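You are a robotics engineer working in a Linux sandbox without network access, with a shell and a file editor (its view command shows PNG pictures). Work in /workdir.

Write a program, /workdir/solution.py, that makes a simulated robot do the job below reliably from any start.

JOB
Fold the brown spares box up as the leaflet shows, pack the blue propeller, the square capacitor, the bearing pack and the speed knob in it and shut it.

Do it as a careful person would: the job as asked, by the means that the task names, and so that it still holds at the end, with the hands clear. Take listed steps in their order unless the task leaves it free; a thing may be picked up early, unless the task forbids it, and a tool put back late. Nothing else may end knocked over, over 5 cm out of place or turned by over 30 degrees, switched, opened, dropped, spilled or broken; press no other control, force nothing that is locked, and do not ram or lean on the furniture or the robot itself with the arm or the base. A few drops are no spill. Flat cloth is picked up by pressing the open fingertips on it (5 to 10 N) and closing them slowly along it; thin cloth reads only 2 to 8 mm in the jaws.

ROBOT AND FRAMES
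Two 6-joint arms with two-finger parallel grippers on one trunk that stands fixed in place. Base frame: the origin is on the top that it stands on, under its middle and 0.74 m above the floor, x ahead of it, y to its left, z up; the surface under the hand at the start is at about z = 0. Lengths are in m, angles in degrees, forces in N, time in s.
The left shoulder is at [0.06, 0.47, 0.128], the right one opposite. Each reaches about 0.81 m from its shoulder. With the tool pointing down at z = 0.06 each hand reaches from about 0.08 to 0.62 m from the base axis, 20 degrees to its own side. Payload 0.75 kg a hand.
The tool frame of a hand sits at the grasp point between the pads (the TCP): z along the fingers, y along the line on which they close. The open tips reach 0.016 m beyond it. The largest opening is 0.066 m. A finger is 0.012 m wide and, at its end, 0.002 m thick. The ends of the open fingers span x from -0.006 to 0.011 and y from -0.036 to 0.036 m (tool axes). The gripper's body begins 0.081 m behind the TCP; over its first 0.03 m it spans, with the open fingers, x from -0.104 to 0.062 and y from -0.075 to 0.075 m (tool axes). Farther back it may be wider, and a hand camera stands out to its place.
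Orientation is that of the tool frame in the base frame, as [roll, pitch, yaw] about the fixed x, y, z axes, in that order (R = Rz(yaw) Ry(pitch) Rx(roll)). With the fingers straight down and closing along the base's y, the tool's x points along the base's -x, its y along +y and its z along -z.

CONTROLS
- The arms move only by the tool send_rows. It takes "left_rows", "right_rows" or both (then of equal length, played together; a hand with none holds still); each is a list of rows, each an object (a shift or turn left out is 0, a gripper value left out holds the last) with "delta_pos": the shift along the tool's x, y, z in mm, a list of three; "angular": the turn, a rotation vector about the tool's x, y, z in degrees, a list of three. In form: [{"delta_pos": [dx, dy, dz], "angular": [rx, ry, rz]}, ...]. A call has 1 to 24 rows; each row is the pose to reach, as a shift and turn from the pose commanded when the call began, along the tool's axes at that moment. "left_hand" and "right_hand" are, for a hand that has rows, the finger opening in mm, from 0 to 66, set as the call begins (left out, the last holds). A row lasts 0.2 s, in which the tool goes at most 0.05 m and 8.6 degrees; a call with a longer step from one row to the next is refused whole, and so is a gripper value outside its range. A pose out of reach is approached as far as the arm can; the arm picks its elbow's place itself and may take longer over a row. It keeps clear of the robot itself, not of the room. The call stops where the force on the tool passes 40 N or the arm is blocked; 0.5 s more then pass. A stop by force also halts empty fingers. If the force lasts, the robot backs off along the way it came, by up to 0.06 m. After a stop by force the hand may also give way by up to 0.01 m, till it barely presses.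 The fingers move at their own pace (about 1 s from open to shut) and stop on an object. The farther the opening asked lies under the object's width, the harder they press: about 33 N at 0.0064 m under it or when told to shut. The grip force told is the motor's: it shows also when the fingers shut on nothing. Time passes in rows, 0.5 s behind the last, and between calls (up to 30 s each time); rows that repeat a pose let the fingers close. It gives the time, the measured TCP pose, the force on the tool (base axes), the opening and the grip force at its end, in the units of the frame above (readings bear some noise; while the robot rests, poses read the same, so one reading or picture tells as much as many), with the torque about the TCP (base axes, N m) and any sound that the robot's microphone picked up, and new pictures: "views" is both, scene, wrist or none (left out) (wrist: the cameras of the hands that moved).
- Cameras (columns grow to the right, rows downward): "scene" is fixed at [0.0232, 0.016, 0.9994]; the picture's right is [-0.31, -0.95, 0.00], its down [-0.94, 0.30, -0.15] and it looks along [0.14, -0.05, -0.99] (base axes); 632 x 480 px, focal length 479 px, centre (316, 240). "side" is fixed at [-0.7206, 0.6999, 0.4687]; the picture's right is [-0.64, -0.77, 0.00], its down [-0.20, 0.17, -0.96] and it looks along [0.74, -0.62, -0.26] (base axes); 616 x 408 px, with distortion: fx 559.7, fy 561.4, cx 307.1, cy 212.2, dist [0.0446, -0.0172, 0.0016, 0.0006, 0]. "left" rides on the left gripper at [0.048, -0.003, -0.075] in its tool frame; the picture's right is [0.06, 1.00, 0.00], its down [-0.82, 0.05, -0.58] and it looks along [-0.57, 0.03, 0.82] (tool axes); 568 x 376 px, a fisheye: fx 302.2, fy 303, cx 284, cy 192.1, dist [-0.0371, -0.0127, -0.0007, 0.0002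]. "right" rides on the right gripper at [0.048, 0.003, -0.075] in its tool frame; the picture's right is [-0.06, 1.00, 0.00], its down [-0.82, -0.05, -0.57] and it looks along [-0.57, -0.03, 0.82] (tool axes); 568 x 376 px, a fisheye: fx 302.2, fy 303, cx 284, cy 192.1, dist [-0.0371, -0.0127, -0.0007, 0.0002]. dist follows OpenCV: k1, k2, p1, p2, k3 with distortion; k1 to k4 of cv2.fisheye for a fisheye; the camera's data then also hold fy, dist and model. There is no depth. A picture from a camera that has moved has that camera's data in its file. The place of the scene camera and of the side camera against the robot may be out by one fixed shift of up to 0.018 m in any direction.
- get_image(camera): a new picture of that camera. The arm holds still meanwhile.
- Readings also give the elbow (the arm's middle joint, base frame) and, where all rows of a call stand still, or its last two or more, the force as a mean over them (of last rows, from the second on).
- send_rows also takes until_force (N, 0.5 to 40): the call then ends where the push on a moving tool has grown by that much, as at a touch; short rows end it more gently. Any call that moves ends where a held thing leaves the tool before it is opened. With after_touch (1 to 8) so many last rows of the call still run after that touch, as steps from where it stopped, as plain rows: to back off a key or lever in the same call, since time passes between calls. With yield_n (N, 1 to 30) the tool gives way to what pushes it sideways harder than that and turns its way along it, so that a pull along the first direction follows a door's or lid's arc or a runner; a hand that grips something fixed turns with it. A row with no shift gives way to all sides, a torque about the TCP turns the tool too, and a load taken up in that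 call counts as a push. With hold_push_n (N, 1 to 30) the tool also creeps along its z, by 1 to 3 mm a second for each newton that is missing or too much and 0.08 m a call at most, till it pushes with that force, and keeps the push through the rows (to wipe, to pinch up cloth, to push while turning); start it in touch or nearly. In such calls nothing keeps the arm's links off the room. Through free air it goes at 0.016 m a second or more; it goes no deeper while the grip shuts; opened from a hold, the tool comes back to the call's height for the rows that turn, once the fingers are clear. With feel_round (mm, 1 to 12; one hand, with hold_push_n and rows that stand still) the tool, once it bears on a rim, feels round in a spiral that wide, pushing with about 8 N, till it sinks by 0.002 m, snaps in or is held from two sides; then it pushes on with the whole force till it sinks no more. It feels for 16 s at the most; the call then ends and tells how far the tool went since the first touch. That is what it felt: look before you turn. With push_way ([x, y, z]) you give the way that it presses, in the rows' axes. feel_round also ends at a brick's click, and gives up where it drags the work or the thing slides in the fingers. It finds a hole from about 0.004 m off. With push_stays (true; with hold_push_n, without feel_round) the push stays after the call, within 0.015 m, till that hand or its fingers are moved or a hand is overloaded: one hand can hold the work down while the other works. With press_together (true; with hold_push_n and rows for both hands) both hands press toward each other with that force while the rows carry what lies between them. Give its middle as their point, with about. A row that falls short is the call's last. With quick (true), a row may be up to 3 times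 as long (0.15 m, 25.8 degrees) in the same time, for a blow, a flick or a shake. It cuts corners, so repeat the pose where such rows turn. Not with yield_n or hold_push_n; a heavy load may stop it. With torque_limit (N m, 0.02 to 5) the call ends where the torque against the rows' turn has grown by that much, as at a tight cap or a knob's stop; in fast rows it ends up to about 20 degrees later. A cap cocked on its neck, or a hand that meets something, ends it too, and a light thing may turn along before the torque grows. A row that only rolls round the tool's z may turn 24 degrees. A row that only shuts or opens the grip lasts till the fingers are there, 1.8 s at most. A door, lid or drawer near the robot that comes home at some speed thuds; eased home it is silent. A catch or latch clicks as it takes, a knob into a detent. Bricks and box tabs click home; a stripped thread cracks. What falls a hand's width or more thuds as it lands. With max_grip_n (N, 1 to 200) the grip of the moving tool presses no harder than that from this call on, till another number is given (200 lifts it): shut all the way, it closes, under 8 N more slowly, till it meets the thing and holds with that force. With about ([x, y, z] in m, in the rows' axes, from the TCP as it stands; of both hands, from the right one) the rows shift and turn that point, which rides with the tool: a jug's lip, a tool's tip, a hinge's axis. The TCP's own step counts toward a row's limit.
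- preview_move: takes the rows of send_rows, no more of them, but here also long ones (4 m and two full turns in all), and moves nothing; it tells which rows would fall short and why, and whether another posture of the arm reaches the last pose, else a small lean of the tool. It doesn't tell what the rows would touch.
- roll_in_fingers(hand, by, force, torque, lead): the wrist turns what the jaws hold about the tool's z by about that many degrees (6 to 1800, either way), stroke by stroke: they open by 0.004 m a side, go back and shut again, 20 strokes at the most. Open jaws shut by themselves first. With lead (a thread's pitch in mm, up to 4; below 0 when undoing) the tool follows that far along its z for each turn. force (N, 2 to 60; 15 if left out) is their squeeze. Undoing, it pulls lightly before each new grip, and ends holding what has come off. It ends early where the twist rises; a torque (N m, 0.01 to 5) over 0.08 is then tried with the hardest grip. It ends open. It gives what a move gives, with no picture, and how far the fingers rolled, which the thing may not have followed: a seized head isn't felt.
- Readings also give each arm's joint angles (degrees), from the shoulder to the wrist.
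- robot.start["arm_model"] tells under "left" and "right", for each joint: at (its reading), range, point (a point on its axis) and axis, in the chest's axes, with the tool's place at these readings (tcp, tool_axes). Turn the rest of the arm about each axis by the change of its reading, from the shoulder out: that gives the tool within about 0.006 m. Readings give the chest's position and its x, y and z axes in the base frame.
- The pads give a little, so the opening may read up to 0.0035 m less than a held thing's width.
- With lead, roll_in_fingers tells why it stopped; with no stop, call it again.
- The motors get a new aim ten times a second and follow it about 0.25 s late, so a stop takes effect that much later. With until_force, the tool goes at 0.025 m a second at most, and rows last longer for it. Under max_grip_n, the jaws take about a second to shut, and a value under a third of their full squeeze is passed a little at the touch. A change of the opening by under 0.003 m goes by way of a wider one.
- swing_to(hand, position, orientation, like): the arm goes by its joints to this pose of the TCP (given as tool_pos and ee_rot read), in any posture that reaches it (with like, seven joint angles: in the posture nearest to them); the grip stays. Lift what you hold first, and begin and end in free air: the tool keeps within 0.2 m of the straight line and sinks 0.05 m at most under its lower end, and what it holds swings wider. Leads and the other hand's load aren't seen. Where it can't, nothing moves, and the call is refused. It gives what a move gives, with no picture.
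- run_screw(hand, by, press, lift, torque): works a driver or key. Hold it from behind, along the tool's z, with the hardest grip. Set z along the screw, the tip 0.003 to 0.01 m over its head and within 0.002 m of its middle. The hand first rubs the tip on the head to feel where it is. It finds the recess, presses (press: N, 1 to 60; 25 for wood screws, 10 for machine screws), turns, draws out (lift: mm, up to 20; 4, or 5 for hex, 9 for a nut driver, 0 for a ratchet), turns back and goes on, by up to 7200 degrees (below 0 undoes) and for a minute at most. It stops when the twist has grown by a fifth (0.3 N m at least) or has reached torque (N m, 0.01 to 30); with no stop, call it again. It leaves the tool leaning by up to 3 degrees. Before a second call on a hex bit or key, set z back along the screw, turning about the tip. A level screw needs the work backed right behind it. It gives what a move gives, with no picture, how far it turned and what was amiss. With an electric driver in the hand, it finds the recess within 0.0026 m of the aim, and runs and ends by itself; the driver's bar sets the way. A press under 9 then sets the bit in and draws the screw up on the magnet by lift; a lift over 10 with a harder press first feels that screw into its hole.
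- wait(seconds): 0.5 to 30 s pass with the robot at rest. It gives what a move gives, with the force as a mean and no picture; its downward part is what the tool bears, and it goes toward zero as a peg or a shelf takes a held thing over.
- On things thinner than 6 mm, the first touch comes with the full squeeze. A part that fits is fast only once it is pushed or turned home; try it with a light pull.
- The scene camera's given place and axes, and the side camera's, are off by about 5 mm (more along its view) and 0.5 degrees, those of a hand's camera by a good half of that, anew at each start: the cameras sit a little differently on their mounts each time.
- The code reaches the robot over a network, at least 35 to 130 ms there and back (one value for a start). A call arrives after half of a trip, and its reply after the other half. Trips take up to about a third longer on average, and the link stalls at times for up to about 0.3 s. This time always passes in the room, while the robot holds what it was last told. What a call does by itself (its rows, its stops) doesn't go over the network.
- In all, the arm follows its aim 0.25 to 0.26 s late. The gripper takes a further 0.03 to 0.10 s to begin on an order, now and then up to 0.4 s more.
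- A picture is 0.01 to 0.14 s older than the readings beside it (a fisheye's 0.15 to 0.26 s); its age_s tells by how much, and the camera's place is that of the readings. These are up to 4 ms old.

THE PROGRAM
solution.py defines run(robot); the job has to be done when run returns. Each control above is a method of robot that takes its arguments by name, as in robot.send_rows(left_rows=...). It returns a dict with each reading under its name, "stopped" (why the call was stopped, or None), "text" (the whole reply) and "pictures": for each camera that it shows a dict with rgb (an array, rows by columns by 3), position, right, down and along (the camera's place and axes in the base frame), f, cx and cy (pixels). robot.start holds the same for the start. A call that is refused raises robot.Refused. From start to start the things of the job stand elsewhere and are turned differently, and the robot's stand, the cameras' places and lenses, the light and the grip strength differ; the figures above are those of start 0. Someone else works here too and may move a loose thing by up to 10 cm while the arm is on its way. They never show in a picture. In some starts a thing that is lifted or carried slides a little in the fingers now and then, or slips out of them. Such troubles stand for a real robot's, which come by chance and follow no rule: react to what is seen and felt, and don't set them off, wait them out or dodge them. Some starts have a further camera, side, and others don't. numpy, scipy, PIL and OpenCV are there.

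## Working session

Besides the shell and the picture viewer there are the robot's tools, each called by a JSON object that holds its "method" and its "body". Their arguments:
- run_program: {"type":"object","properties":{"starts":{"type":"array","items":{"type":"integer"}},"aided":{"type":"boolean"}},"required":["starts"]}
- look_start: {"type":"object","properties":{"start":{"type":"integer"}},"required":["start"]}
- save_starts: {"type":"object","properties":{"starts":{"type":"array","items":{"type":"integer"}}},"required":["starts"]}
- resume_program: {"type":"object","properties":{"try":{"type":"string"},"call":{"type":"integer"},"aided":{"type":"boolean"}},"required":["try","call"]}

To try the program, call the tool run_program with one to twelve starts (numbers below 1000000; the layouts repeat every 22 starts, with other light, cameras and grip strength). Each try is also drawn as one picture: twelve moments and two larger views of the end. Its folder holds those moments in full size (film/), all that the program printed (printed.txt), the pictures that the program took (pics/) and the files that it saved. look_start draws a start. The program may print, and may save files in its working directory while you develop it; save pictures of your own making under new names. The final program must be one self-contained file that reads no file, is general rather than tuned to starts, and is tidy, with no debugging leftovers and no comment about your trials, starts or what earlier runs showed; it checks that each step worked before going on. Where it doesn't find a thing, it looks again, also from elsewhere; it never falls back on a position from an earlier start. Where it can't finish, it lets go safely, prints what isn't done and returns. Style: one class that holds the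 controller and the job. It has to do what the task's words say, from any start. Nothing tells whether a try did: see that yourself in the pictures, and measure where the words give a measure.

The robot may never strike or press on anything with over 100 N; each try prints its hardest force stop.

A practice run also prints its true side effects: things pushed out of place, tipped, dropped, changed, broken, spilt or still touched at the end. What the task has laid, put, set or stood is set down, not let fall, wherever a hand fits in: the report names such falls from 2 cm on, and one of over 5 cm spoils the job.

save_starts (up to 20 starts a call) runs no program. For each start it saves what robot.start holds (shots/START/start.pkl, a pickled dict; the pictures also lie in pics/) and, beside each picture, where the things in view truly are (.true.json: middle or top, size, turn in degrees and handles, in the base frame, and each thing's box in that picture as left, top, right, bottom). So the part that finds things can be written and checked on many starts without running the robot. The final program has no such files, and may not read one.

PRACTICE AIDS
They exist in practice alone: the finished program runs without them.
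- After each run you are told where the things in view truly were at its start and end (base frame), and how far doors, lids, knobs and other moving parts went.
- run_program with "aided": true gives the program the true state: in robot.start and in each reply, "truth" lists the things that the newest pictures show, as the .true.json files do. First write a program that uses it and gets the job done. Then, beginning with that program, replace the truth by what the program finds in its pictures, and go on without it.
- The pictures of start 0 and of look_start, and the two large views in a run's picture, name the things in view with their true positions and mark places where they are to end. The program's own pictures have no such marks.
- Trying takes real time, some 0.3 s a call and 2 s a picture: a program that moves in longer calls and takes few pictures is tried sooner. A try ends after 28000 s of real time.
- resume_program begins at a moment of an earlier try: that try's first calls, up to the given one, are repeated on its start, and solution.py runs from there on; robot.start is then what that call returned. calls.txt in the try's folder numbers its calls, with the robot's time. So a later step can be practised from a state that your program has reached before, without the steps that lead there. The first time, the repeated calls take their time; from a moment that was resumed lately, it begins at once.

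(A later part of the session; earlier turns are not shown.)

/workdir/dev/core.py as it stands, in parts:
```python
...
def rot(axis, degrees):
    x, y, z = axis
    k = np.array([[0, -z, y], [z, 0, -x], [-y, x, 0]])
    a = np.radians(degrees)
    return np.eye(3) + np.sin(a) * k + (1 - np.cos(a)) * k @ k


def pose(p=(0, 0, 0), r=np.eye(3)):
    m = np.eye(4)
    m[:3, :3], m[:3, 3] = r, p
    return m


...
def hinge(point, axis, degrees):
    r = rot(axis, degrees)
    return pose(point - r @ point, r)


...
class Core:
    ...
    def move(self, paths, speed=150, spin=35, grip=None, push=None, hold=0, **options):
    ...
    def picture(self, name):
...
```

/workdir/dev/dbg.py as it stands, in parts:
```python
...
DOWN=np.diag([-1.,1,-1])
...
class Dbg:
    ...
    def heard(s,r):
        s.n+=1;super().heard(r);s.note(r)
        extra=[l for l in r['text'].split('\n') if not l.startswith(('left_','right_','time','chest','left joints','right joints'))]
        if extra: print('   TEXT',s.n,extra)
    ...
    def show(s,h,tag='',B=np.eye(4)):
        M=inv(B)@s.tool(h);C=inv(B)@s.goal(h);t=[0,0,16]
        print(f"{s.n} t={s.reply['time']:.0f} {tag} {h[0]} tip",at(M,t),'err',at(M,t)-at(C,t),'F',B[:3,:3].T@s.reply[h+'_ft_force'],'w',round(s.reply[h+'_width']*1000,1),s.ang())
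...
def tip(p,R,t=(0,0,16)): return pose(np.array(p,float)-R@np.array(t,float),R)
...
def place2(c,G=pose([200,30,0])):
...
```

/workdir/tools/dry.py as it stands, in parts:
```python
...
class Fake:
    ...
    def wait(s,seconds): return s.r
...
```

```bash
cd /workdir && cat dev/core.py
```

```text
import re
import numpy as np
import cv2
from scipy.spatial.transform import Rotation
from scipy.ndimage import map_coordinates

HANDS = ("left", "right")
X, Y, Z = np.eye(3)
JOINTS = [0, 1, 3, 4, 5, 6]
DRAG = np.array([0.33, 0.17, 0.45, 0.155, 0.125, 0.30])
DRAG_PER_LOAD = np.array([0, 0.07, 0, 0, 0, 0])
SAG_PER_LOAD = np.array([0, 0.142, 0.14, 0, 0.4, 0])
GAIN = np.array([64., 230, 200, 100, 140, 10])


def unit(v):
    v = np.asarray(v, float)
    return v / (np.linalg.norm(v, axis=-1, keepdims=True) + 1e-12)


def rot(axis, degrees):
    x, y, z = axis
    k = np.array([[0, -z, y], [z, 0, -x], [-y, x, 0]])
    a = np.radians(degrees)
    return np.eye(3) + np.sin(a) * k + (1 - np.cos(a)) * k @ k


def pose(p=(0, 0, 0), r=np.eye(3)):
    m = np.eye(4)
    m[:3, :3], m[:3, 3] = r, p
    return m


def inv(m):
    return pose(-m[:3, :3].T @ m[:3, 3], m[:3, :3].T)


def at(m, points):
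    return np.asarray(points) @ m[:3, :3].T + m[:3, 3]


def hinge(point, axis, degrees):
    r = rot(axis, degrees)
    return pose(point - r @ point, r)


def twist(x):
    return pose(x[:3], Rotation.from_rotvec(x[3:6], degrees=True).as_matrix())


def turn_of(r):
    return Rotation.from_matrix(r[:3, :3]).as_rotvec(degrees=True)


def squared(r):
    u, _, v = np.linalg.svd(r)
    return u @ v


def blend(a, b, t):
    r = a[:3, :3] @ Rotation.from_rotvec(t * turn_of(inv(a) @ b), degrees=True).as_matrix()
    return pose((1 - t) * a[:3, 3] + t * b[:3, 3], r)


def axes(z, y):
    z = unit(z)
    y = unit(np.asarray(y, float) - z * (z @ y))
    return np.array([np.cross(y, z), y, z]).T


def project(cam, p):
    x, y, z = p[..., 0], p[..., 1], p[..., 2]
    k = cam.get("dist", np.zeros(5))
    if cam.get("model") == "fisheye":
        r = np.hypot(x, y) + 1e-9
        t = np.arctan2(r, z)
        s = t * np.polyval([*k[3::-1], 1], t * t) / r
        a, b = x * s, y * s
    else:
        a, b = x / z, y / z
        r2 = a * a + b * b
        s = np.polyval([k[4], k[1], k[0], 1], r2)
        a, b = (a * s + 2 * k[2] * a * b + k[3] * (r2 + 2 * a * a),
                b * s + 2 * k[3] * a * b + k[2] * (r2 + 2 * b * b))
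    return np.stack([cam["f"] * a + cam["cx"], cam.get("fy", cam["f"]) * b + cam["cy"]], -1)


class Trouble(Exception):
    pass


class Core:
    def __init__(self, robot):
        self.robot = robot
        self.reply = start = robot.start
        chest = pose(1000 * np.array(start["chest position"]), squared(np.array(start["chest axes"]).T))
        self.arm = {}
        for h in HANDS:
            m = start["arm_model"][h]
            self.arm[h] = dict(
                at=np.array(m["at"])[JOINTS], range=np.array(m["range"])[JOINTS],
                point=at(chest, 1000 * np.array(m["point"])[JOINTS]),
                axis=unit(np.array(m["axis"])[JOINTS]) @ chest[:3, :3].T,
                tool=chest @ pose(1000 * np.array(m["tcp"]), squared(np.array(m["tool_axes"]).T)))
        self.offset = {h: np.zeros(6) for h in HANDS}
        self.mount = {h: np.zeros(6) for h in HANDS + ("scene", "side")}
        self.sent = {h: self.read_pose(h) for h in HANDS}
        self.aim = {h: self.read_joints(h) for h in HANDS}
        self.lean = {h: np.zeros(6) for h in HANDS}
        self.push = {h: np.zeros(3) for h in HANDS}

    def chain(self, h, q):
        arm, m, points, ways = self.arm[h], np.eye(4), [], []
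        for point, axis, angle in zip(arm["point"], arm["axis"], q - arm["at"]):
            points.append(at(m, point))
            ways.append(m[:3, :3] @ axis)
            m = m @ hinge(point, axis, angle)
        return m @ arm["tool"], np.array(points), np.array(ways)

    def solve(self, h, goal, q):
        q = np.array(q, float)
        for _ in range(50):
            m, points, ways = self.chain(h, q)
            miss = np.r_[(goal[:3, 3] - m[:3, 3]) / 1000, np.radians(turn_of(goal @ inv(m)))]
            if abs(miss).max() < 2e-5:
                break
            jac = np.vstack([np.cross(ways, m[:3, 3] - points).T / 1000, ways.T])
            step = np.degrees(np.linalg.solve(jac.T @ jac + 1e-6 * np.eye(6), jac.T @ miss))
            q += step * min(1, 15 / abs(step).max())
        return q

    def reaches(self, h, goal, q, margin=1.5):
        low, high = self.arm[h]["range"].T
        near = np.linalg.norm(self.chain(h, q + self.offset[h])[0][:3, 3] - goal[:3, 3]) < 0.5
        return near and (q > low + margin).all() and (q < high - margin).all()

    def read_pose(self, h):
        r = Rotation.from_euler("xyz", self.reply[h + "_ee_rot"], degrees=True).as_matrix()
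        return pose(1000 * np.array(self.reply[h + "_tool_pos"]), r)

    def read_joints(self, h):
        return self.solve(h, self.read_pose(h), np.array(self.reply[h + "_joint angles"])[JOINTS])

    def tool(self, h):
        return self.chain(h, self.read_joints(h) + self.offset[h])[0]

    def goal(self, h):
        return self.chain(h, self.aim[h] + self.offset[h])[0]

    def command(self, h, q, lean, push):
        m, points, ways = self.chain(h, q)
        masses = (((points[1] + points[2]) / 2, 0.8, 1), ((points[2] + points[4]) / 2, 0.75, 2),
                  (at(m, [-10, 0, -125]), 0.9, 5))
        load = -0.00981 * sum(kg * np.cross(ways, p - points)[:, 2] * (np.arange(6) <= last)
                              for p, kg, last in masses)
        press = np.degrees(np.cross(ways, at(m, [0, 0, 14]) - points) @ push / 1000 / GAIN)
        return self.chain(h, q + lean * (DRAG + DRAG_PER_LOAD * abs(load)) - SAG_PER_LOAD * load + press)[0]

    def heard(self, reply):
        self.reply = reply

    def swing(self, h, goal):
        q = self.solve(h, goal, self.aim[h] + self.offset[h]) - self.offset[h]
        m = self.command(h, q, 0, np.zeros(3))
        self.heard(self.robot.swing_to(
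            hand=h, position=(m[:3, 3] / 1000).tolist(), like=np.insert(q, 2, 0).tolist(),
            orientation=Rotation.from_matrix(m[:3, :3]).as_euler("xyz", degrees=True).tolist()))
        self.sent[h], self.aim[h], self.lean[h], self.push[h] = m, q, np.zeros(6), np.zeros(3)

    def move(self, paths, speed=150, spin=35, grip=None, push=None, hold=0, **options):
        grip, push = grip or {}, push or {}
        paths = {**{h: [] for h in (*grip, *push)}, **paths}
        paths = {h: [self.goal(h), *np.reshape(p, (-1, 4, 4))] for h, p in paths.items()}
        legs = max(2, *map(len, paths.values()))
        poses = {h: [] for h in paths}
        for i in range(1, legs):
            ends = {h: (p[min(i, len(p)) - 1], p[min(i, len(p) - 1)]) for h, p in paths.items()}
            need = max(max(np.linalg.norm(a[:3, 3] - b[:3, 3]) / speed, np.linalg.norm(turn_of(inv(a) @ b)) / spin)
                       for a, b in ends.values())
            n = max(1, int(np.ceil(need / 0.2 - 0.05)))
            for h, (a, b) in ends.items():
                poses[h] += [blend(a, b, (k + 1) / n) for k in range(n)]
        rows = {h: [] for h in paths}
        for h in paths:
            q, lean = self.aim[h], self.lean[h]
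            for i, m in enumerate(poses[h] + poses[h][-1:] * max(hold, 3 - len(poses[h]) if push else 0)):
                new = self.solve(h, m, q + self.offset[h]) - self.offset[h]
                if not self.reaches(h, m, new):
                    raise Trouble(f"the {h} hand cannot reach {m[:3, 3].round()} {new.round()}")
                q, lean = new, np.clip(lean + (new - q) / 0.1, -1, 1)
                force = self.push[h] + (np.asarray(push.get(h, self.push[h])) - self.push[h]) * min(1, (i + 1) / 3)
                rows[h].append((self.command(h, q, lean, force), q, lean, force))
        for first in range(0, len(rows[h]), 24):
            call = dict(options)
            for h in rows:
                steps = [inv(self.sent[h]) @ row[0] for row in rows[h][first:first + 24]]
                call[h + "_rows"] = [{"delta_pos": s[:3, 3].tolist(), "angular": turn_of(s).tolist()} for s in steps]
                if h in grip and first == 0:
                    call[h + "_hand"] = float(grip[h])
            self.heard(self.robot.send_rows(**call))
            for h in rows:
                self.sent[h], self.aim[h], self.lean[h], self.push[h] = rows[h][first:first + 24][-1]
            if self.reply["stopped"] or "out of reach" in self.reply["text"]:
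                raise Trouble(self.reply["stopped"] or "a pose was out of reach")

    def picture(self, name):
        reply = self.robot.get_image(camera=name)
        cam = dict(reply["pictures"][name], name=name)
        cam["place"] = pose(1000 * np.array(cam["position"]), squared(np.array([cam["right"], cam["down"], cam["along"]]).T))
        if name in HANDS:
            cam.update(joints=self.read_joints(name), place=inv(self.read_pose(name)) @ cam["place"],
                       opening=1000 * self.reply[name + "_width"])
        self.saw(reply, cam)
        return cam

    def saw(self, reply, cam):
        pass

    def camera(self, cam):
        m = cam["place"] @ twist(self.mount[cam["name"]])
        return self.chain(cam["name"], cam["joints"] + self.offset[cam["name"]])[0] @ m if "joints" in cam else m
```

```bash
cd /workdir && cat dev/dbg.py && cat solution.py && cat tools/o && cat tools/dry.py && ls runs view dev tools
```

```text
import sys,pickle,traceback
from core import *
np.set_printoptions(precision=1,suppress=True,linewidth=200)
DOWN=np.diag([-1.,1,-1])
SHORT={'left side':'LS','right side':'RS','left front ear':'LFE','right front ear':'RFE','left back ear':'LBE','right back ear':'RBE','front wall':'FW','wall top':'WT','inner wall':'IW','back wall':'BW','lid':'LID','lid flap':'FL','left lid wing':'LW','right lid wing':'RW'}
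class Dbg:
    n=0;truth=None
    def heard(s,r):
        s.n+=1;super().heard(r);s.note(r)
        extra=[l for l in r['text'].split('\n') if not l.startswith(('left_','right_','time','chest','left joints','right joints'))]
        if extra: print('   TEXT',s.n,extra)
    def saw(s,r,cam):
        s.n+=1;s.note(r);s.pics=getattr(s,'pics',[])+[dict(cam,n=s.n,truth=dict(s.truth),tools={h:s.tool(h) for h in HANDS})]
    def note(s,r):
        s.truth=s.truth or {}
        for t in r.get('truth',[]) or []:
            n=t['name'].replace('brown spares ','').replace('box ','');s.truth[SHORT.get(n,n)]=dict(t,n=s.n)
    def tbox(s):
        b=s.truth['box'];a=b['yaw']
        return pose([b['centre'][0]*1000,b['centre'][1]*1000,0],rot(Z,a))
    def ang(s):
        if 'box' not in s.truth: return ''
        b=s.truth['box']
        return f"box {b['centre']} {b['yaw']} t{b['tilt']} "+' '.join(f"{k}={t['now']:.0f}{'' if t['n']==s.n else '?'}" for k,t in s.truth.items() if 'now' in t and abs(t['now'])>.5)
    def show(s,h,tag='',B=np.eye(4)):
        M=inv(B)@s.tool(h);C=inv(B)@s.goal(h);t=[0,0,16]
        print(f"{s.n} t={s.reply['time']:.0f} {tag} {h[0]} tip",at(M,t),'err',at(M,t)-at(C,t),'F',B[:3,:3].T@s.reply[h+'_ft_force'],'w',round(s.reply[h+'_width']*1000,1),s.ang())
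class D(Dbg,Core):
    def __init__(s,robot):
        sys.stdout=open('out.txt','w',buffering=1)
        if 'arm_model' not in robot.start: robot.start['arm_model']=pickle.load(open('/workdir/shots/2/start.pkl','rb'))['arm_model']
        super().__init__(robot);s.note(robot.start)
        s.offset=dict(left=np.array([1.5,.4,-.4,-1,-2.9,2.8]),right=np.array([-1.5,-.2,0,2,1.5,-1]))
        s.mount.update(left=np.array([.7,.7,1.3,.1,.1,0]),right=np.array([1.5,-2.4,-.8,-.3,-.3,-.3]))
def tip(p,R,t=(0,0,16)): return pose(np.array(p,float)-R@np.array(t,float),R)
def runner(f):
    def run(robot):
        c=D(robot)
        try: f(c)
        except Exception: print(traceback.format_exc()[-600:])
        pickle.dump(getattr(c,'pics',[]),open('pics.pkl','wb'))
    return run
L,R='left','right';TP=(3.3,0,16)
def place2(c,G=pose([200,30,0])):
    c.swing(L,pose([330,300,200],DOWN));c.swing(R,pose([300,-300,200],DOWN))
    RL=rot(Z,-60)@DOWN;RR=rot(Z,60)@DOWN
    f=lambda B,z:{L:B@tip([0,180,z],RL,TP),R:B@tip([0,-60,z],RR,TP)}
    for k in range(2):
        B=c.tbox();d={h:(f(G,0)[h]-f(B,0)[h])[:3,3] for h in HANDS}
        if max(map(np.linalg.norm,d.values()))<8: break
        c.move(f(B,20),grip={L:0,R:0});c.move(f(B,3),speed=40);c.move({},push={L:[0,0,-8],R:[0,0,-8]})
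        c.move(f(G,3),speed=30,spin=10,hold=1,push={h:unit(d[h])*4-8*Z for h in HANDS});c.show(L,'d',G);c.show(R,'d',G);c.move({},push={L:[0,0,0],R:[0,0,0]});c.move(f(G,30),speed=60);c.picture('scene');c.show(L,'up',G)
    c.move({L:G@tip([100,180,60],RL,TP)})
    return c.tbox()
import sys;sys.path.insert(0,'/workdir/dev')
from dbg import *
@runner
def run(c):
    B=place2(c);W=B[:3,:3]
    Rh=rot(X,30)@rot(Z,90)@DOWN
    c.move({R:B@tip([105,-30,40],Rh,TP)},grip={R:0})
    c.move({R:B@tip([105,-30,6],Rh,TP)},speed=40);c.move({},push={R:[0,0,-12]});c.show(R,'hold',B)
    F=(3.3,31,16.5)
    def log(t,h=L): c.picture('scene');print(t,at(inv(B)@c.tool(h),F),at(c.tool(h)-c.goal(h),F),W.T@c.reply[h+'_ft_force'],c.ang())
    Rs=rot(X,-30)@DOWN
    P=lambda a,r,x=105:B@tip([x,75.7+r*np.cos(np.radians(a)),r*np.sin(np.radians(a))],Rs,F)
    c.move({L:P(20,70)},grip={L:66})
    for top in (12,20,30,42):
        c.move({L:P(0,63)},speed=40)
        c.move({L:P(0,56)},speed=20,push={L:W@[0,-1,-1]});c.move({},push={L:W@[0,-4,-1]});log('scoop')
        c.move({L:[P(a,56) for a in np.linspace(0,top,5)[1:]]},speed=15,push={L:W@[0,-4,-.5]});log(f'lift {top}')
        c.move({L:P(top,66)},push={L:[0,0,0]},speed=20);log('free')
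        if c.truth['RBE']['now']>4: break
    c.move({L:P(0,63)},speed=40);c.move({L:P(0,45)},speed=30);log('under')
    for a,r in ((30,35),(60,35),(90,35),(110,35),(130,35)):
        c.move({L:[P(a-20,r),P(a,r)]},speed=40);log('push')
        c.move({L:P(max(a-60,0),r+(25 if a<70 else 0))},speed=60);log('free')
        c.heard(c.robot.wait(seconds=20));log('wait')
    c.move({L:P(45,120)})
    c.move({},push={R:[0,0,0]});c.move({R:B@tip([105,-30,40],Rh,TP)})
    F=(3.3,-31,16.5);Rs=rot(X,30)@DOWN
    P=lambda a,r:B@tip([0,-79.2-r*np.cos(np.radians(a)),r*np.sin(np.radians(a))],Rs,F)
    c.move({R:P(20,115)},grip={R:66})
    Rh=rot(X,-20)@rot(Z,-90)@DOWN
    c.move({L:B@tip([0,20,60],Rh,TP)},grip={L:0})
    c.move({L:B@tip([0,-20,5],Rh,TP)},speed=40);c.move({},push={L:[0,0,-15]})
    c.move({R:P(0,107)},speed=40)
    c.move({R:P(0,100)},speed=20,push={R:W@[0,1,-1]});c.move({},push={R:W@[0,8,-1]});log('scoop',R)
    for a in (4,8,12,16,20,25,30,35):
        c.move({R:P(a,100)},speed=15,push={R:W@rot(X,-a)@[0,8,0]});log(f'lift {a}',R)
    c.move({R:P(a,115)},push={R:[0,0,0]},speed=20);log('free',R)
#!/bin/bash
d=$(ls -d /workdir/runs/* | tail -1); n=$(basename $d | cut -d_ -f1)
for r in /workdir/runs/${n}_*; do echo "== $(basename $r)"; tail -n ${1:-200} $r/out.txt; done; date +%T
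# kinematic dry run of solution.py: python3 tools/dry.py [start] [x y yaw of box]
import sys,os;sys.path[:0]=['/workdir','/workdir/dev']
from dbg import *
st=pickle.load(open(f'/workdir/shots/{sys.argv[1] if len(sys.argv)>1 else 2}/start.pkl','rb'))
b=[float(a) for a in sys.argv[2:5]] or [200,30,0]
st['truth']=[dict(name='brown spares box',centre=[b[0]/1000,b[1]/1000,0],yaw=b[2],tilt=0)]+[dict(name=k,now=0,centre=[0,0,0]) for k in SHORT]
class Fake:
    start=st
    class Refused(Exception): pass
    def __init__(s): s.k=Core(s);s.r=dict(st);s.P=dict(s.k.sent);s.q=dict(s.k.aim)
    def put(s,h,M):
        s.P[h]=M;s.q[h]=s.k.solve(h,M,s.q[h]);s.r=dict(s.r)
        s.r.update({h+'_tool_pos':M[:3,3]/1000,h+'_ee_rot':Rotation.from_matrix(M[:3,:3]).as_euler('xyz',degrees=True),h+'_joint angles':np.insert(s.q[h],2,0)})
    def swing_to(s,hand,position,orientation,like): s.put(hand,pose(np.array(position)*1000,Rotation.from_euler('xyz',orientation,degrees=True).as_matrix()));return s.r
    def send_rows(s,**k):
        for h in HANDS:
            if h+'_rows' in k: r=k[h+'_rows'][-1];s.put(h,s.P[h]@twist(np.r_[r['delta_pos'],r['angular']]));n=len(k[h+'_rows'])
            if h+'_hand' in k: s.r[h+'_width']=k[h+'_hand']/1000
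        s.r['time']+=.2*n+.6;return s.r
    def wait(s,seconds): return s.r
    def get_image(s,camera): return st
os.makedirs('/tmp/dry',exist_ok=True);os.chdir('/tmp/dry')
import solution;solution.run(Fake());sys.stdout=sys.__stdout__
print(''.join(open('out.txt').readlines()[-6:]) if 'Trouble' in open('out.txt').read() or 'Error' in open('out.txt').read() else 'dry ok')
dev:
__pycache__
core.py
ctl.py
dbg.py
flat.py
geo.py

runs:
003_start0
004_start12
004_start2
005_start2
006_start14
006_start2
007_start2
008_start2
009_start2
010_start2
011_start2
012_start2
013_start2
014_start2

tools:
cal.py
cal2.py
dry.py
fing.py
fric.py
fric2.py
mont.py
o
outline.py
pv.py

view:
a.png
b.png
cal.pkl
m0.png
m1.png
m2.png
m3.png
```

View /workdir/start0/pics/000_scene.png

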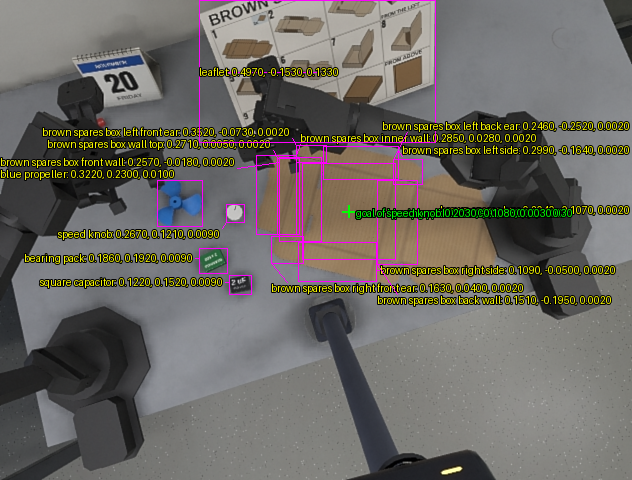

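```bash
cd /workdir && ls runs/014_start2 runs/014_start2/film | head -50; cat runs/014_start2/out.txt | head -60; python3 -c "
import json
d=json.load(open('shots/2/pics/000_scene.true.json')) if 0 else None
"; ls shots/2 shots/2/pics
```

```text
runs/014_start2:
calls.txt
film
film.png
out.txt
pics
pics.pkl
printed.txt
solution.py

runs/014_start2/film:
00_0s.png
01_21s.png
02_35s.png
03_42s.png
04_53s.png
05_64s.png
06_91s.png
07_116s.png
08_141s.png
09_145s.png
10_169s.png
11_208s.png
6 t=12 d l tip [  3.1 178.9   3.5] err [1.4 1.7 0.5] F [ 5.4 -2.4  8.6] w 0.0 box [0.207, 0.026, 0.002] -3.0 t0 
6 t=12 d r tip [  3.3 -58.5   3.4] err [ 1.6 -1.3  0.4] F [  0.6 -10.5  12.8] w 0.0 box [0.207, 0.026, 0.002] -3.0 t0 
9 t=15 up l tip [  1.6 178.4  29.4] err [-0.   1.2 -0.6] F [ 0.1  1.2 -2.8] w 0.0 box [0.207, 0.027, 0.002] -3.0 t0 
13 t=20 d l tip [  2.5 178.9   3.5] err [0.9 1.7 0.5] F [ 5.8 -1.3  8. ] w 0.0 box [0.202, 0.029, 0.002] -1.0 t0 
13 t=20 d r tip [  3.3 -58.2   3.4] err [ 1.7 -1.   0.4] F [ 3.4 -6.8 10.8] w 0.0 box [0.202, 0.029, 0.002] -1.0 t0 
16 t=22 up l tip [  1.  177.9  29.3] err [-0.6  0.8 -0.7] F [ 0.3  2.2 -2.8] w 0.0 box [0.201, 0.03, 0.002] -1.0 t0 
20 t=28 hold r tip [107.6 -28.    7.6] err [ 2.6 -0.8 -0.1] F [ 0.4  1.9 15.4] w 0.0 box [0.202, 0.03, 0.002] -1.0 t0 
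scoop [108.5 131.9   4.5] [3.5 0.2 4.5] [-4.6 10.6 12.7] box [0.202, 0.03, 0.002] -1.0 t0 
lift 12 [100.8 125.6  11.4] [-4.3 -4.8 -0.3] [-0.3  0.9 -3.9] box [0.201, 0.03, 0.002] -1.0 t0 
free [104.2 140.   12.7] [-0.8 -0.3 -1. ] [ 3.3 -3.4 -1.4] box [0.201, 0.03, 0.002] -1.0 t0 
scoop [108.  132.5   4.6] [3.  0.7 4.6] [-6.5 13.6 13.7] box [0.201, 0.03, 0.002] -1.0 t0 
lift 20 [100.5 123.6  18.3] [-4.5 -4.7 -0.9] [ 0.7  0.7 -3.6] box [0.201, 0.03, 0.002] -1.0 t0 
free [104.2 138.2  21.7] [-0.7  0.5 -0.9] [ 4.5 -4.  -0.8] box [0.201, 0.03, 0.002] -1.0 t0 
scoop [108.4 132.6   4.4] [3.4 0.8 4.4] [-5.5 12.3 13.8] box [0.202, 0.03, 0.002] -1.0 t0 
lift 30 [100.5 120.   27.7] [-4.6 -4.1 -0.3] [ 0.1  0.8 -3.7] box [0.202, 0.03, 0.002] -1.0 t0 
free [106.1 133.6  31.9] [ 1.2  0.7 -1.1] [ 4.4 -2.5 -1.2] box [0.202, 0.03, 0.002] -1.0 t0 
scoop [107.4 131.9   4.6] [2.4 0.2 4.6] [-5.1 12.8 12.5] box [0.202, 0.03, 0.002] -1.0 t0 
lift 42 [100.7 113.2  37.3] [-4.4 -4.  -0.2] [-0.2  0.2 -4.4] box [0.202, 0.03, 0.002] -1.0 t0 
free [104.4 124.7  43.2] [-0.6 -0.  -0.9] [ 2.6 -4.  -1.3] box [0.202, 0.03, 0.002] -1.0 t0 
under [107.9 127.7   1.9] [3.  7.  1.9] [-6.8 13.2 11. ] box [0.202, 0.03, 0.002] -1.0 t0 LID=1 RW=-1
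push [108.2 123.    9. ] [ 3.5 16.9 -8.5] [-2.7 12.3 -3.8] box [0.202, 0.03, 0.002] -1.0 t0 LID=1 RW=-1 RBE=8
free [104.8 130.7   4.5] [-0.3 -5.   4.5] [ 2.7 -5.6  0.9] box [0.202, 0.03, 0.002] -1.0 t0 RBE=1
wait [104.5 133.1   4.7] [-0.6 -2.6  4.7] [ 0.4 -2.8  1.8] box [0.202, 0.03, 0.002] -1.0 t0 RBE=1
push [104.2  94.4  28.3] [-0.8  1.2 -2. ] [-3.5  3.8 -1.2] box [0.202, 0.03, 0.002] -1.0 t0 RBE=1
free [104.9 130.5   4.7] [-0.2 -5.2  4.7] [ 3.1 -5.   2.7] box [0.202, 0.03, 0.002] -1.0 t0 RBE=1
wait [104.7 132.8   4.7] [-0.3 -2.9  4.7] [ 0.6 -3.1  1.5] box [0.202, 0.03, 0.002] -1.0 t0 RBE=1
push [103.8  76.8  33.5] [-1.2  1.1 -1.5] [-2.8  5.8  0.5] box [0.202, 0.03, 0.002] -1.0 t0 RBE=1
free [105.6 106.4  16.9] [ 0.6  0.4 -0.6] [ 4.2 -3.6 -1.1] box [0.202, 0.03, 0.002] -1.0 t0 RBE=1
wait [105.1 108.4  17.6] [0.2 2.3 0.1] [ 0.7 -1.8 -1.3] box [0.202, 0.03, 0.002] -1.0 t0 RBE=1
push [103.9  65.   31.5] [-1.1  1.3 -1.4] [-3.5  3.9  0.4] box [0.202, 0.03, 0.002] -1.0 t0 RBE=1
free [104.6  97.8  26.6] [-0.4 -0.4 -0.2] [ 3.2 -3.5 -1.3] box [0.202, 0.03, 0.002] -1.0 t0 RBE=1
wait [104.  100.2  26.7] [-1.   2.  -0.1] [ 2.5 -1.6 -1.6] box [0.202, 0.03, 0.002] -1.0 t0 RBE=1
push [104.2  54.4  25.3] [-0.8  1.3 -1.6] [-3.3  4.4 -0.9] box [0.202, 0.03, 0.002] -1.0 t0 RBE=1
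free [104.9  87.5  32. ] [-0.1 -0.2 -0.9] [ 3.5 -4.4 -1.2] box [0.202, 0.03, 0.002] -1.0 t0 RBE=1
wait [104.3  89.3  32.8] [-0.7  1.6 -0.1] [ 2.4 -2.2 -0.3] box [0.202, 0.03, 0.002] -1.0 t0 RBE=1
   TEXT 95 ['stops so far: 1, the hardest at 40 N', 'stopped in row 3 (right hand): the force on the tool passed its limit at 40 N (the readings are from after the stop); the commanded pose is now the measured one']
Traceback (most recent call last):
  File "/workdir/dev/dbg.py", line 39, in run
    try: f(c)
         ~^^^
  File "solution.py", line 34, in run
    c.move({R:P(0,100)},speed=20,push={R:W@[0,1,-1]});c.move({},push={R:W@[0,8,-1]});log('scoop',R)
    ~~~~~~^^^^^^^^^^^^^^^^^^^^^^^^^^^^^^^^^^^^^^^^^^^
  File "/workdir/dev/core.py", line 204, in move
    raise Trouble(self.reply["stopped"] or "a pose was out of reach")
core.Trouble: stopped in row 3 (right hand): the force on the tool passed its limit at 40 N (the readings are from after the stop); the commanded pose is now the measured one

shots/2:
pics
start.pkl

shots/2/pics:
000_left.json
000_left.png
000_left.true.json
000_right.json
000_right.png
000_right.true.json
000_scene.json
000_scene.png
000_scene.true.json
000_side.json
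000_side.png
000_side.true.json
```

```bash
cd /workdir && python3 -c "
import json
for t in json.load(open('shots/2/pics/000_scene.true.json'))['things'] if isinstance(json.load(open('shots/2/pics/000_scene.true.json')),dict) else json.load(open('shots/2/pics/000_scene.true.json')):
    print({k:v for k,v in t.items() if k not in ('box',)})
" | cut -c1-330
cat > solution.py <<'E'
import sys;sys.path.insert(0,'/workdir/dev')
from dbg import *
@runner
def run(c):
    B=place2(c);W=B[:3,:3]
    Rh=rot(X,-25)@rot(Z,-90)@DOWN
    c.move({L:B@tip([0,60,60],Rh,TP)},grip={L:0})
    c.move({L:B@tip([0,60,4],Rh,TP)},speed=40);c.move({},push={L:[0,0,-10]})
    def log(t,h=R): c.picture('scene');c.picture(h);c.show(h,t,B)
    Rs=rot(Z,90)@DOWN
    G=lambda z:tip([111.25,-92,z],Rs,(3.3,0,16.6))
    P=lambda a:B@hinge(np.array([86.5,0,1.5]),-Y,a)@G(0)
    c.move({R:B@G(40)},grip={R:56},hold=2);log('above')
    for top in (15,30,50):
        c.move({R:B@G(3)},speed=30);c.move({R:B@G(0)},push={R:[0,0,-5]});log('down')
        c.move({},grip={R:50},hold=3);log('50')
        c.move({},grip={R:46},hold=3);log('46')
        c.move({},grip={R:0},hold=4);log('0')
        c.move({},push={R:[0,0,0]})
        for a in np.arange(0,top,5):
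            c.move({R:[P(a+2.5),P(a+5)]},speed=20,spin=15);log(f'a{a+5}')
        c.move({},grip={R:56},hold=4);log('open')
        c.move({R:P(top)@pose([0,0,-30])});log('free')
        c.heard(c.robot.wait(seconds=20));log('wait')
        c.move({R:B@G(60)})
        if c.truth['RS']['now']>4: break
E
python3 tools/dry.py
```

```text
{'name': 'brown spares box', 'centre': [0.233, -0.007, 0.002], 'size': [0.173, 0.158, 0.003], 'yaw': -15.0, 'tilt': 0, 'foot_top_z': [0.0, 0.003]}
{'name': 'blue propeller', 'centre': [0.119, -0.202, 0.011], 'size': [0.095, 0.098, 0.02], 'yaw': 91.0, 'tilt': 2, 'foot_top_z': [-0.002, 0.023]}
{'name': 'brown spares box inside', 'top': [0.233, -0.006, 0.003], 'size': [0.146, 0.121], 'yaw': -15.0}
{'name': 'square capacitor', 'centre': [0.235, -0.353, 0.009], 'size': [0.038, 0.03, 0.018], 'yaw': -11.0, 'tilt': 0, 'foot_top_z': [0.0, 0.018]}
{'name': 'bearing pack', 'centre': [0.166, -0.294, 0.009], 'size': [0.045, 0.034, 0.018], 'yaw': 126.0, 'tilt': 0, 'foot_top_z': [0.0, 0.018]}
{'name': 'speed knob', 'centre': [0.279, -0.294, 0.009], 'size': [0.034, 0.034, 0.018], 'yaw': 113.0, 'tilt': 0, 'foot_top_z': [0.0, 0.018]}
{'name': 'brown spares box lid flap', 'centre': [0.307, 0.278, 0.002], 'handles': [[0.31, 0.29, 0.002]], 'moves': 'turns', 'axis': [0.97, -0.25, 0.0], 'pivot': [0.302, 0.259, 0.002], 'now': 0.0, 'shut_open': [90.0, 0.0]}
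{'name': 'brown spares box inner wall', 'centre': [0.193, -0.16, 0.002], 'handles': [[0.189, -0.175, 0.002]], 'moves': 'turns', 'axis': [-0.97, 0.25, 0.0], 'pivot': [0.199, -0.137, 0.002], 'now': -0.0, 'shut_open': [90.0, 0.0]}
{'name': 'brown spares box right front ear', 'centre': [0.313, -0.137, 0.002], 'handles': [[0.303, -0.158, 0.002]], 'moves': 'turns', 'axis': [-0.97, 0.25, 0.0], 'pivot': [0.321, -0.109, 0.002], 'now': -0.0, 'shut_open': [90.0, 0.0]}
{'name': 'brown spares box wall top', 'centre': [0.2, -0.134, 0.002], 'moves': 'turns', 'axis': [-0.97, 0.25, 0.0], 'pivot': [0.2, -0.13, 0.002], 'now': -0.0, 'shut_open': [90.0, 0.0]}
{'name': 'brown spares box front wall', 'centre': [0.206, -0.107, 0.002], 'moves': 'turns', 'axis': [-0.97, 0.25, 0.0], 'pivot': [0.213, -0.084, 0.002], 'now': -0.0, 'shut_open': [90.0, 0.0]}
{'name': 'brown spares box lid', 'centre': [0.283, 0.188, 0.002], 'moves': 'turns', 'axis': [0.97, -0.25, 0.0], 'pivot': [0.265, 0.116, 0.002], 'now': -0.0, 'shut_open': [90.0, 0.0]}
{'name': 'brown spares box right lid wing', 'centre': [0.381, 0.165, 0.002], 'handles': [[0.397, 0.172, 0.002]], 'moves': 'turns', 'axis': [-0.25, -0.97, 0.0], 'pivot': [0.363, 0.167, 0.002], 'now': 0.0, 'shut_open': [90.0, 0.0]}
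{'name': 'brown spares box left lid wing', 'centre': [0.187, 0.216, 0.002], 'handles': [[0.177, 0.23, 0.002]], 'moves': 'turns', 'axis': [0.25, 0.97, 0.0], 'pivot': [0.204, 0.208, 0.002], 'now': 0.0, 'shut_open': [90.0, 0.0]}
dry ok
```

{"method": "run_program", "body": {"starts": [2], "aided": true}}

```text
start 2: the program ran to its end; ended at 40 s after 34 calls; force stops 1, the hardest at 40 N; side effects: spares box is still touched; spares box right front ear is still touched; picture: runs/015_start2/film.png
truly, at the start (base frame, m): brown spares box middle [0.233, -0.007, 0.002], turned -15.0 degrees; blue propeller middle [0.119, -0.202, 0.011], turned 91.0 degrees; brown spares box inside top [0.233, -0.006, 0.003], turned -15.0 degrees; square capacitor middle [0.235, -0.353, 0.009], turned -11.0 degrees; bearing pack middle [0.166, -0.294, 0.009], turned 126.0 degrees; speed knob middle [0.279, -0.294, 0.009], turned 113.0 degrees; brown spares box lid flap middle [0.307, 0.278, 0.002], turned to 0.0 degrees (shut 90.0, open 0.0); brown spares box inner wall middle [0.193, -0.16, 0.002], turned to -0.0 degrees (shut 90.0, open 0.0); brown spares box right front ear middle [0.313, -0.137, 0.002], turned to -0.0 degrees (shut 90.0, open 0.0); brown spares box wall top middle [0.2, -0.134, 0.002], turned to -0.0 degrees (shut 90.0, open 0.0); brown spares box front wall middle [0.206, -0.107, 0.002], turned to -0.0 degrees (shut 90.0, open 0.0); brown spares box lid middle [0.283, 0.188, 0.002], turned to -0.0 degrees (shut 90.0, open 0.0); brown spares box right lid wing middle [0.381, 0.165, 0.002], turned to 0.0 degrees (shut 90.0, open 0.0); brown spares box left lid wing middle [0.187, 0.216, 0.002], turned to 0.0 degrees (shut 90.0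, open 0.0)
truly, at the end (base frame, m): brown spares box middle [0.201, 0.03, 0.002], turned -1.0 degrees; blue propeller middle [0.12, -0.199, 0.01], turned 90.0 degrees; brown spares box inside top [0.201, 0.032, 0.003], turned -1.0 degrees; square capacitor middle [0.235, -0.353, 0.009], turned -11.0 degrees; bearing pack middle [0.166, -0.294, 0.009], turned 126.0 degrees; speed knob middle [0.279, -0.294, 0.009], turned 113.0 degrees; brown spares box right front ear middle [0.309, -0.077, 0.002], turned to -0.0 degrees (shut 90.0, open 0.0); brown spares box back wall middle [0.203, 0.134, 0.002], turned to 0.0 degrees (shut 90.0, open 0.0); brown spares box right side middle [0.311, 0.028, 0.002], turned to -0.0 degrees (shut 90.0, open 0.0); brown spares box front wall middle [0.198, -0.073, 0.002], turned to 0.3 degrees (shut 90.0, open 0.0); brown spares box left back ear middle [0.093, 0.136, 0.002], turned to 0.2 degrees (shut 90.0, open 0.0); brown spares box right back ear middle [0.314, 0.13, 0.002], turned to 0.3 degrees (shut 90.0, open 0.0); brown spares box wall top middle [0.198, -0.1, 0.002], turned to 0.2 degrees (shut 90.0, open 0.0); brown spares box left side middle [0.09, 0.033, 0.002], turned to 0.2 degrees (shut 90.0, open 0.0); brown spares box inner wall middle [0.197, -0.127, 0.002], turned to 0.1 degrees (shut 90.0, open 0.0); brown spares box lid middle [0.205, 0.232, 0.002], turned to -0.0 degrees (shut 90.0, open 0.0)
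truly, parts that move: brown spares box lid flap turns from 90 (shut) to 0 (open) degrees: 0 at the start, 0 to 0.1 on the way, 0.1 at the end; brown spares box inner wall turns from 90 (shut) to 0 (open) degrees: -0 at the start, -0 to 0.1 on the way, 0.1 at the end; brown spares box right front ear turns from 90 (shut) to 0 (open) degrees: -0 at the start, -0 to 0.1 on the way, -0 at the end; brown spares box wall top turns from 90 (shut) to 0 (open) degrees: -0 at the start, -0 to 0.2 on the way, 0.2 at the end; brown spares box front wall turns from 90 (shut) to 0 (open) degrees: -0 at the start, -0 to 0.3 on the way, 0.3 at the end; brown spares box lid turns from 90 (shut) to 0 (open) degrees: -0 at the start, -1.1 to -0 on the way, -0 at the end; brown spares box right lid wing turns from 90 (shut) to 0 (open) degrees: 0 at the start, 0 to 0.3 on the way, 0.3 at the end; brown spares box left lid wing turns from 90 (shut) to 0 (open) degrees: 0 at the start, 0 to 0.5 on the way, 0.5 at the end
```

```bash
cd /workdir && tools/o | tail -n +7 | cut -c1-200
```

```text
16 t=22 up l tip [  1.8 177.6  29.8] err [ 0.2  0.5 -0.2] F [ 0.3  2.1 -2.8] w 0.0 box [0.202, 0.03, 0.002] -1.0 t0 
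23 t=31 above r tip [113.  -90.1  39.6] err [ 1.8 -1.4 -1. ] F [-3.6 -4.4 -0.4] w 55.9 box [0.202, 0.03, 0.002] -1.0 t0 LID=-1 BW=1
27 t=35 down r tip [113.5 -89.8   3.4] err [ 2.3 -1.1  2.8] F [ 0.1  1.6 14.7] w 56.1 box [0.202, 0.031, 0.002] -1.0 t0 LID=-1 BW=1
30 t=37 50 r tip [110.7 -89.9   3.1] err [-0.6 -1.2  2.5] F [-0.7  0.1 16.3] w 50.4 box [0.202, 0.031, 0.002] -1.0 t0 LID=-1 BW=1
33 t=39 46 r tip [109.3 -89.7   3.2] err [-1.9 -1.   2.6] F [-1.8 -0.6 16.4] w 47.7 box [0.202, 0.031, 0.002] -1.0 t0 LID=-1 BW=1
   TEXT 34 ['stops so far: 1, the hardest at 40 N', 'stopped in row 1 (left hand): the force on the tool passed its limit at 40 N (the readings are from after the stop); the commanded pose is now the 
Traceback (most recent call last):
  File "/workdir/dev/dbg.py", line 39, in run
    try: f(c)
         ~^^^
  File "solution.py", line 18, in run
    c.move({},grip={R:0},hold=4);log('0')
    ~~~~~~^^^^^^^^^^^^^^^^^^^^^^
  File "/workdir/dev/core.py", line 204, in move
    raise Trouble(self.reply["stopped"] or "a pose was out of reach")
core.Trouble: stopped in row 1 (left hand): the force on the tool passed its limit at 40 N (the readings are from after the stop); the commanded pose is now the measured one

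02:24:24
```

```bash
cd /workdir && cat tools/mont.py; ls runs/015_start2/pics; cat runs/015_start2/calls.txt | tail -18 | cut -c1-250
```

```text
import pickle, numpy as np, cv2, sys
ims=[]
for s in range(22):
    d=pickle.load(open(f'shots/{s}/start.pkl','rb'))
    im=d['pictures']['scene']['rgb'][:,:,::-1].copy()
    print(s,im.shape,list(d['pictures']),d['pictures']['scene']['position'],d['pictures']['scene']['f'],d['left_tool_pos'],d['right_tool_pos'],d['chest position'], d['arm_model']['left']['point'][1])
    im=cv2.resize(im,(632,480))
    cv2.putText(im,str(s),(10,30),0,1,(0,0,255),2)
    ims.append(im)
ims+= [ims[0]*0]*2
for k in range(4):
    a=ims[k*6:k*6+6]
    cv2.imwrite(f'view/m{k}.png',np.vstack([np.hstack(a[:3]),np.hstack(a[3:])]))
000_left.json
000_left.png
000_right.json
000_right.png
000_scene.json
000_scene.png
000_side.json
000_side.png
011_scene.json
011_scene.png
019_scene.json
019_scene.png
026_scene.json
026_scene.png
027_right.json
027_right.png
030_scene.json
030_scene.png
031_right.json
031_right.png
033_scene.json
033_scene.png
034_right.json
034_right.png
036_scene.json
036_scene.png
037_right.json
037_right.png
17 23.9 s send_rows
18 25.7 s send_rows
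19 27.8 s send_rows
20 29.1 s send_rows
21 31.1 s send_rows
22 31.3 s get_image
23 31.5 s get_image
24 33.5 s send_rows
25 34.8 s send_rows
26 34.9 s get_image
27 35.1 s get_image
28 36.8 s send_rows
29 36.9 s get_image
30 37.1 s get_image
31 38.7 s send_rows
32 38.9 s get_image
33 39.0 s get_image
34 40.0 s send_rows
```

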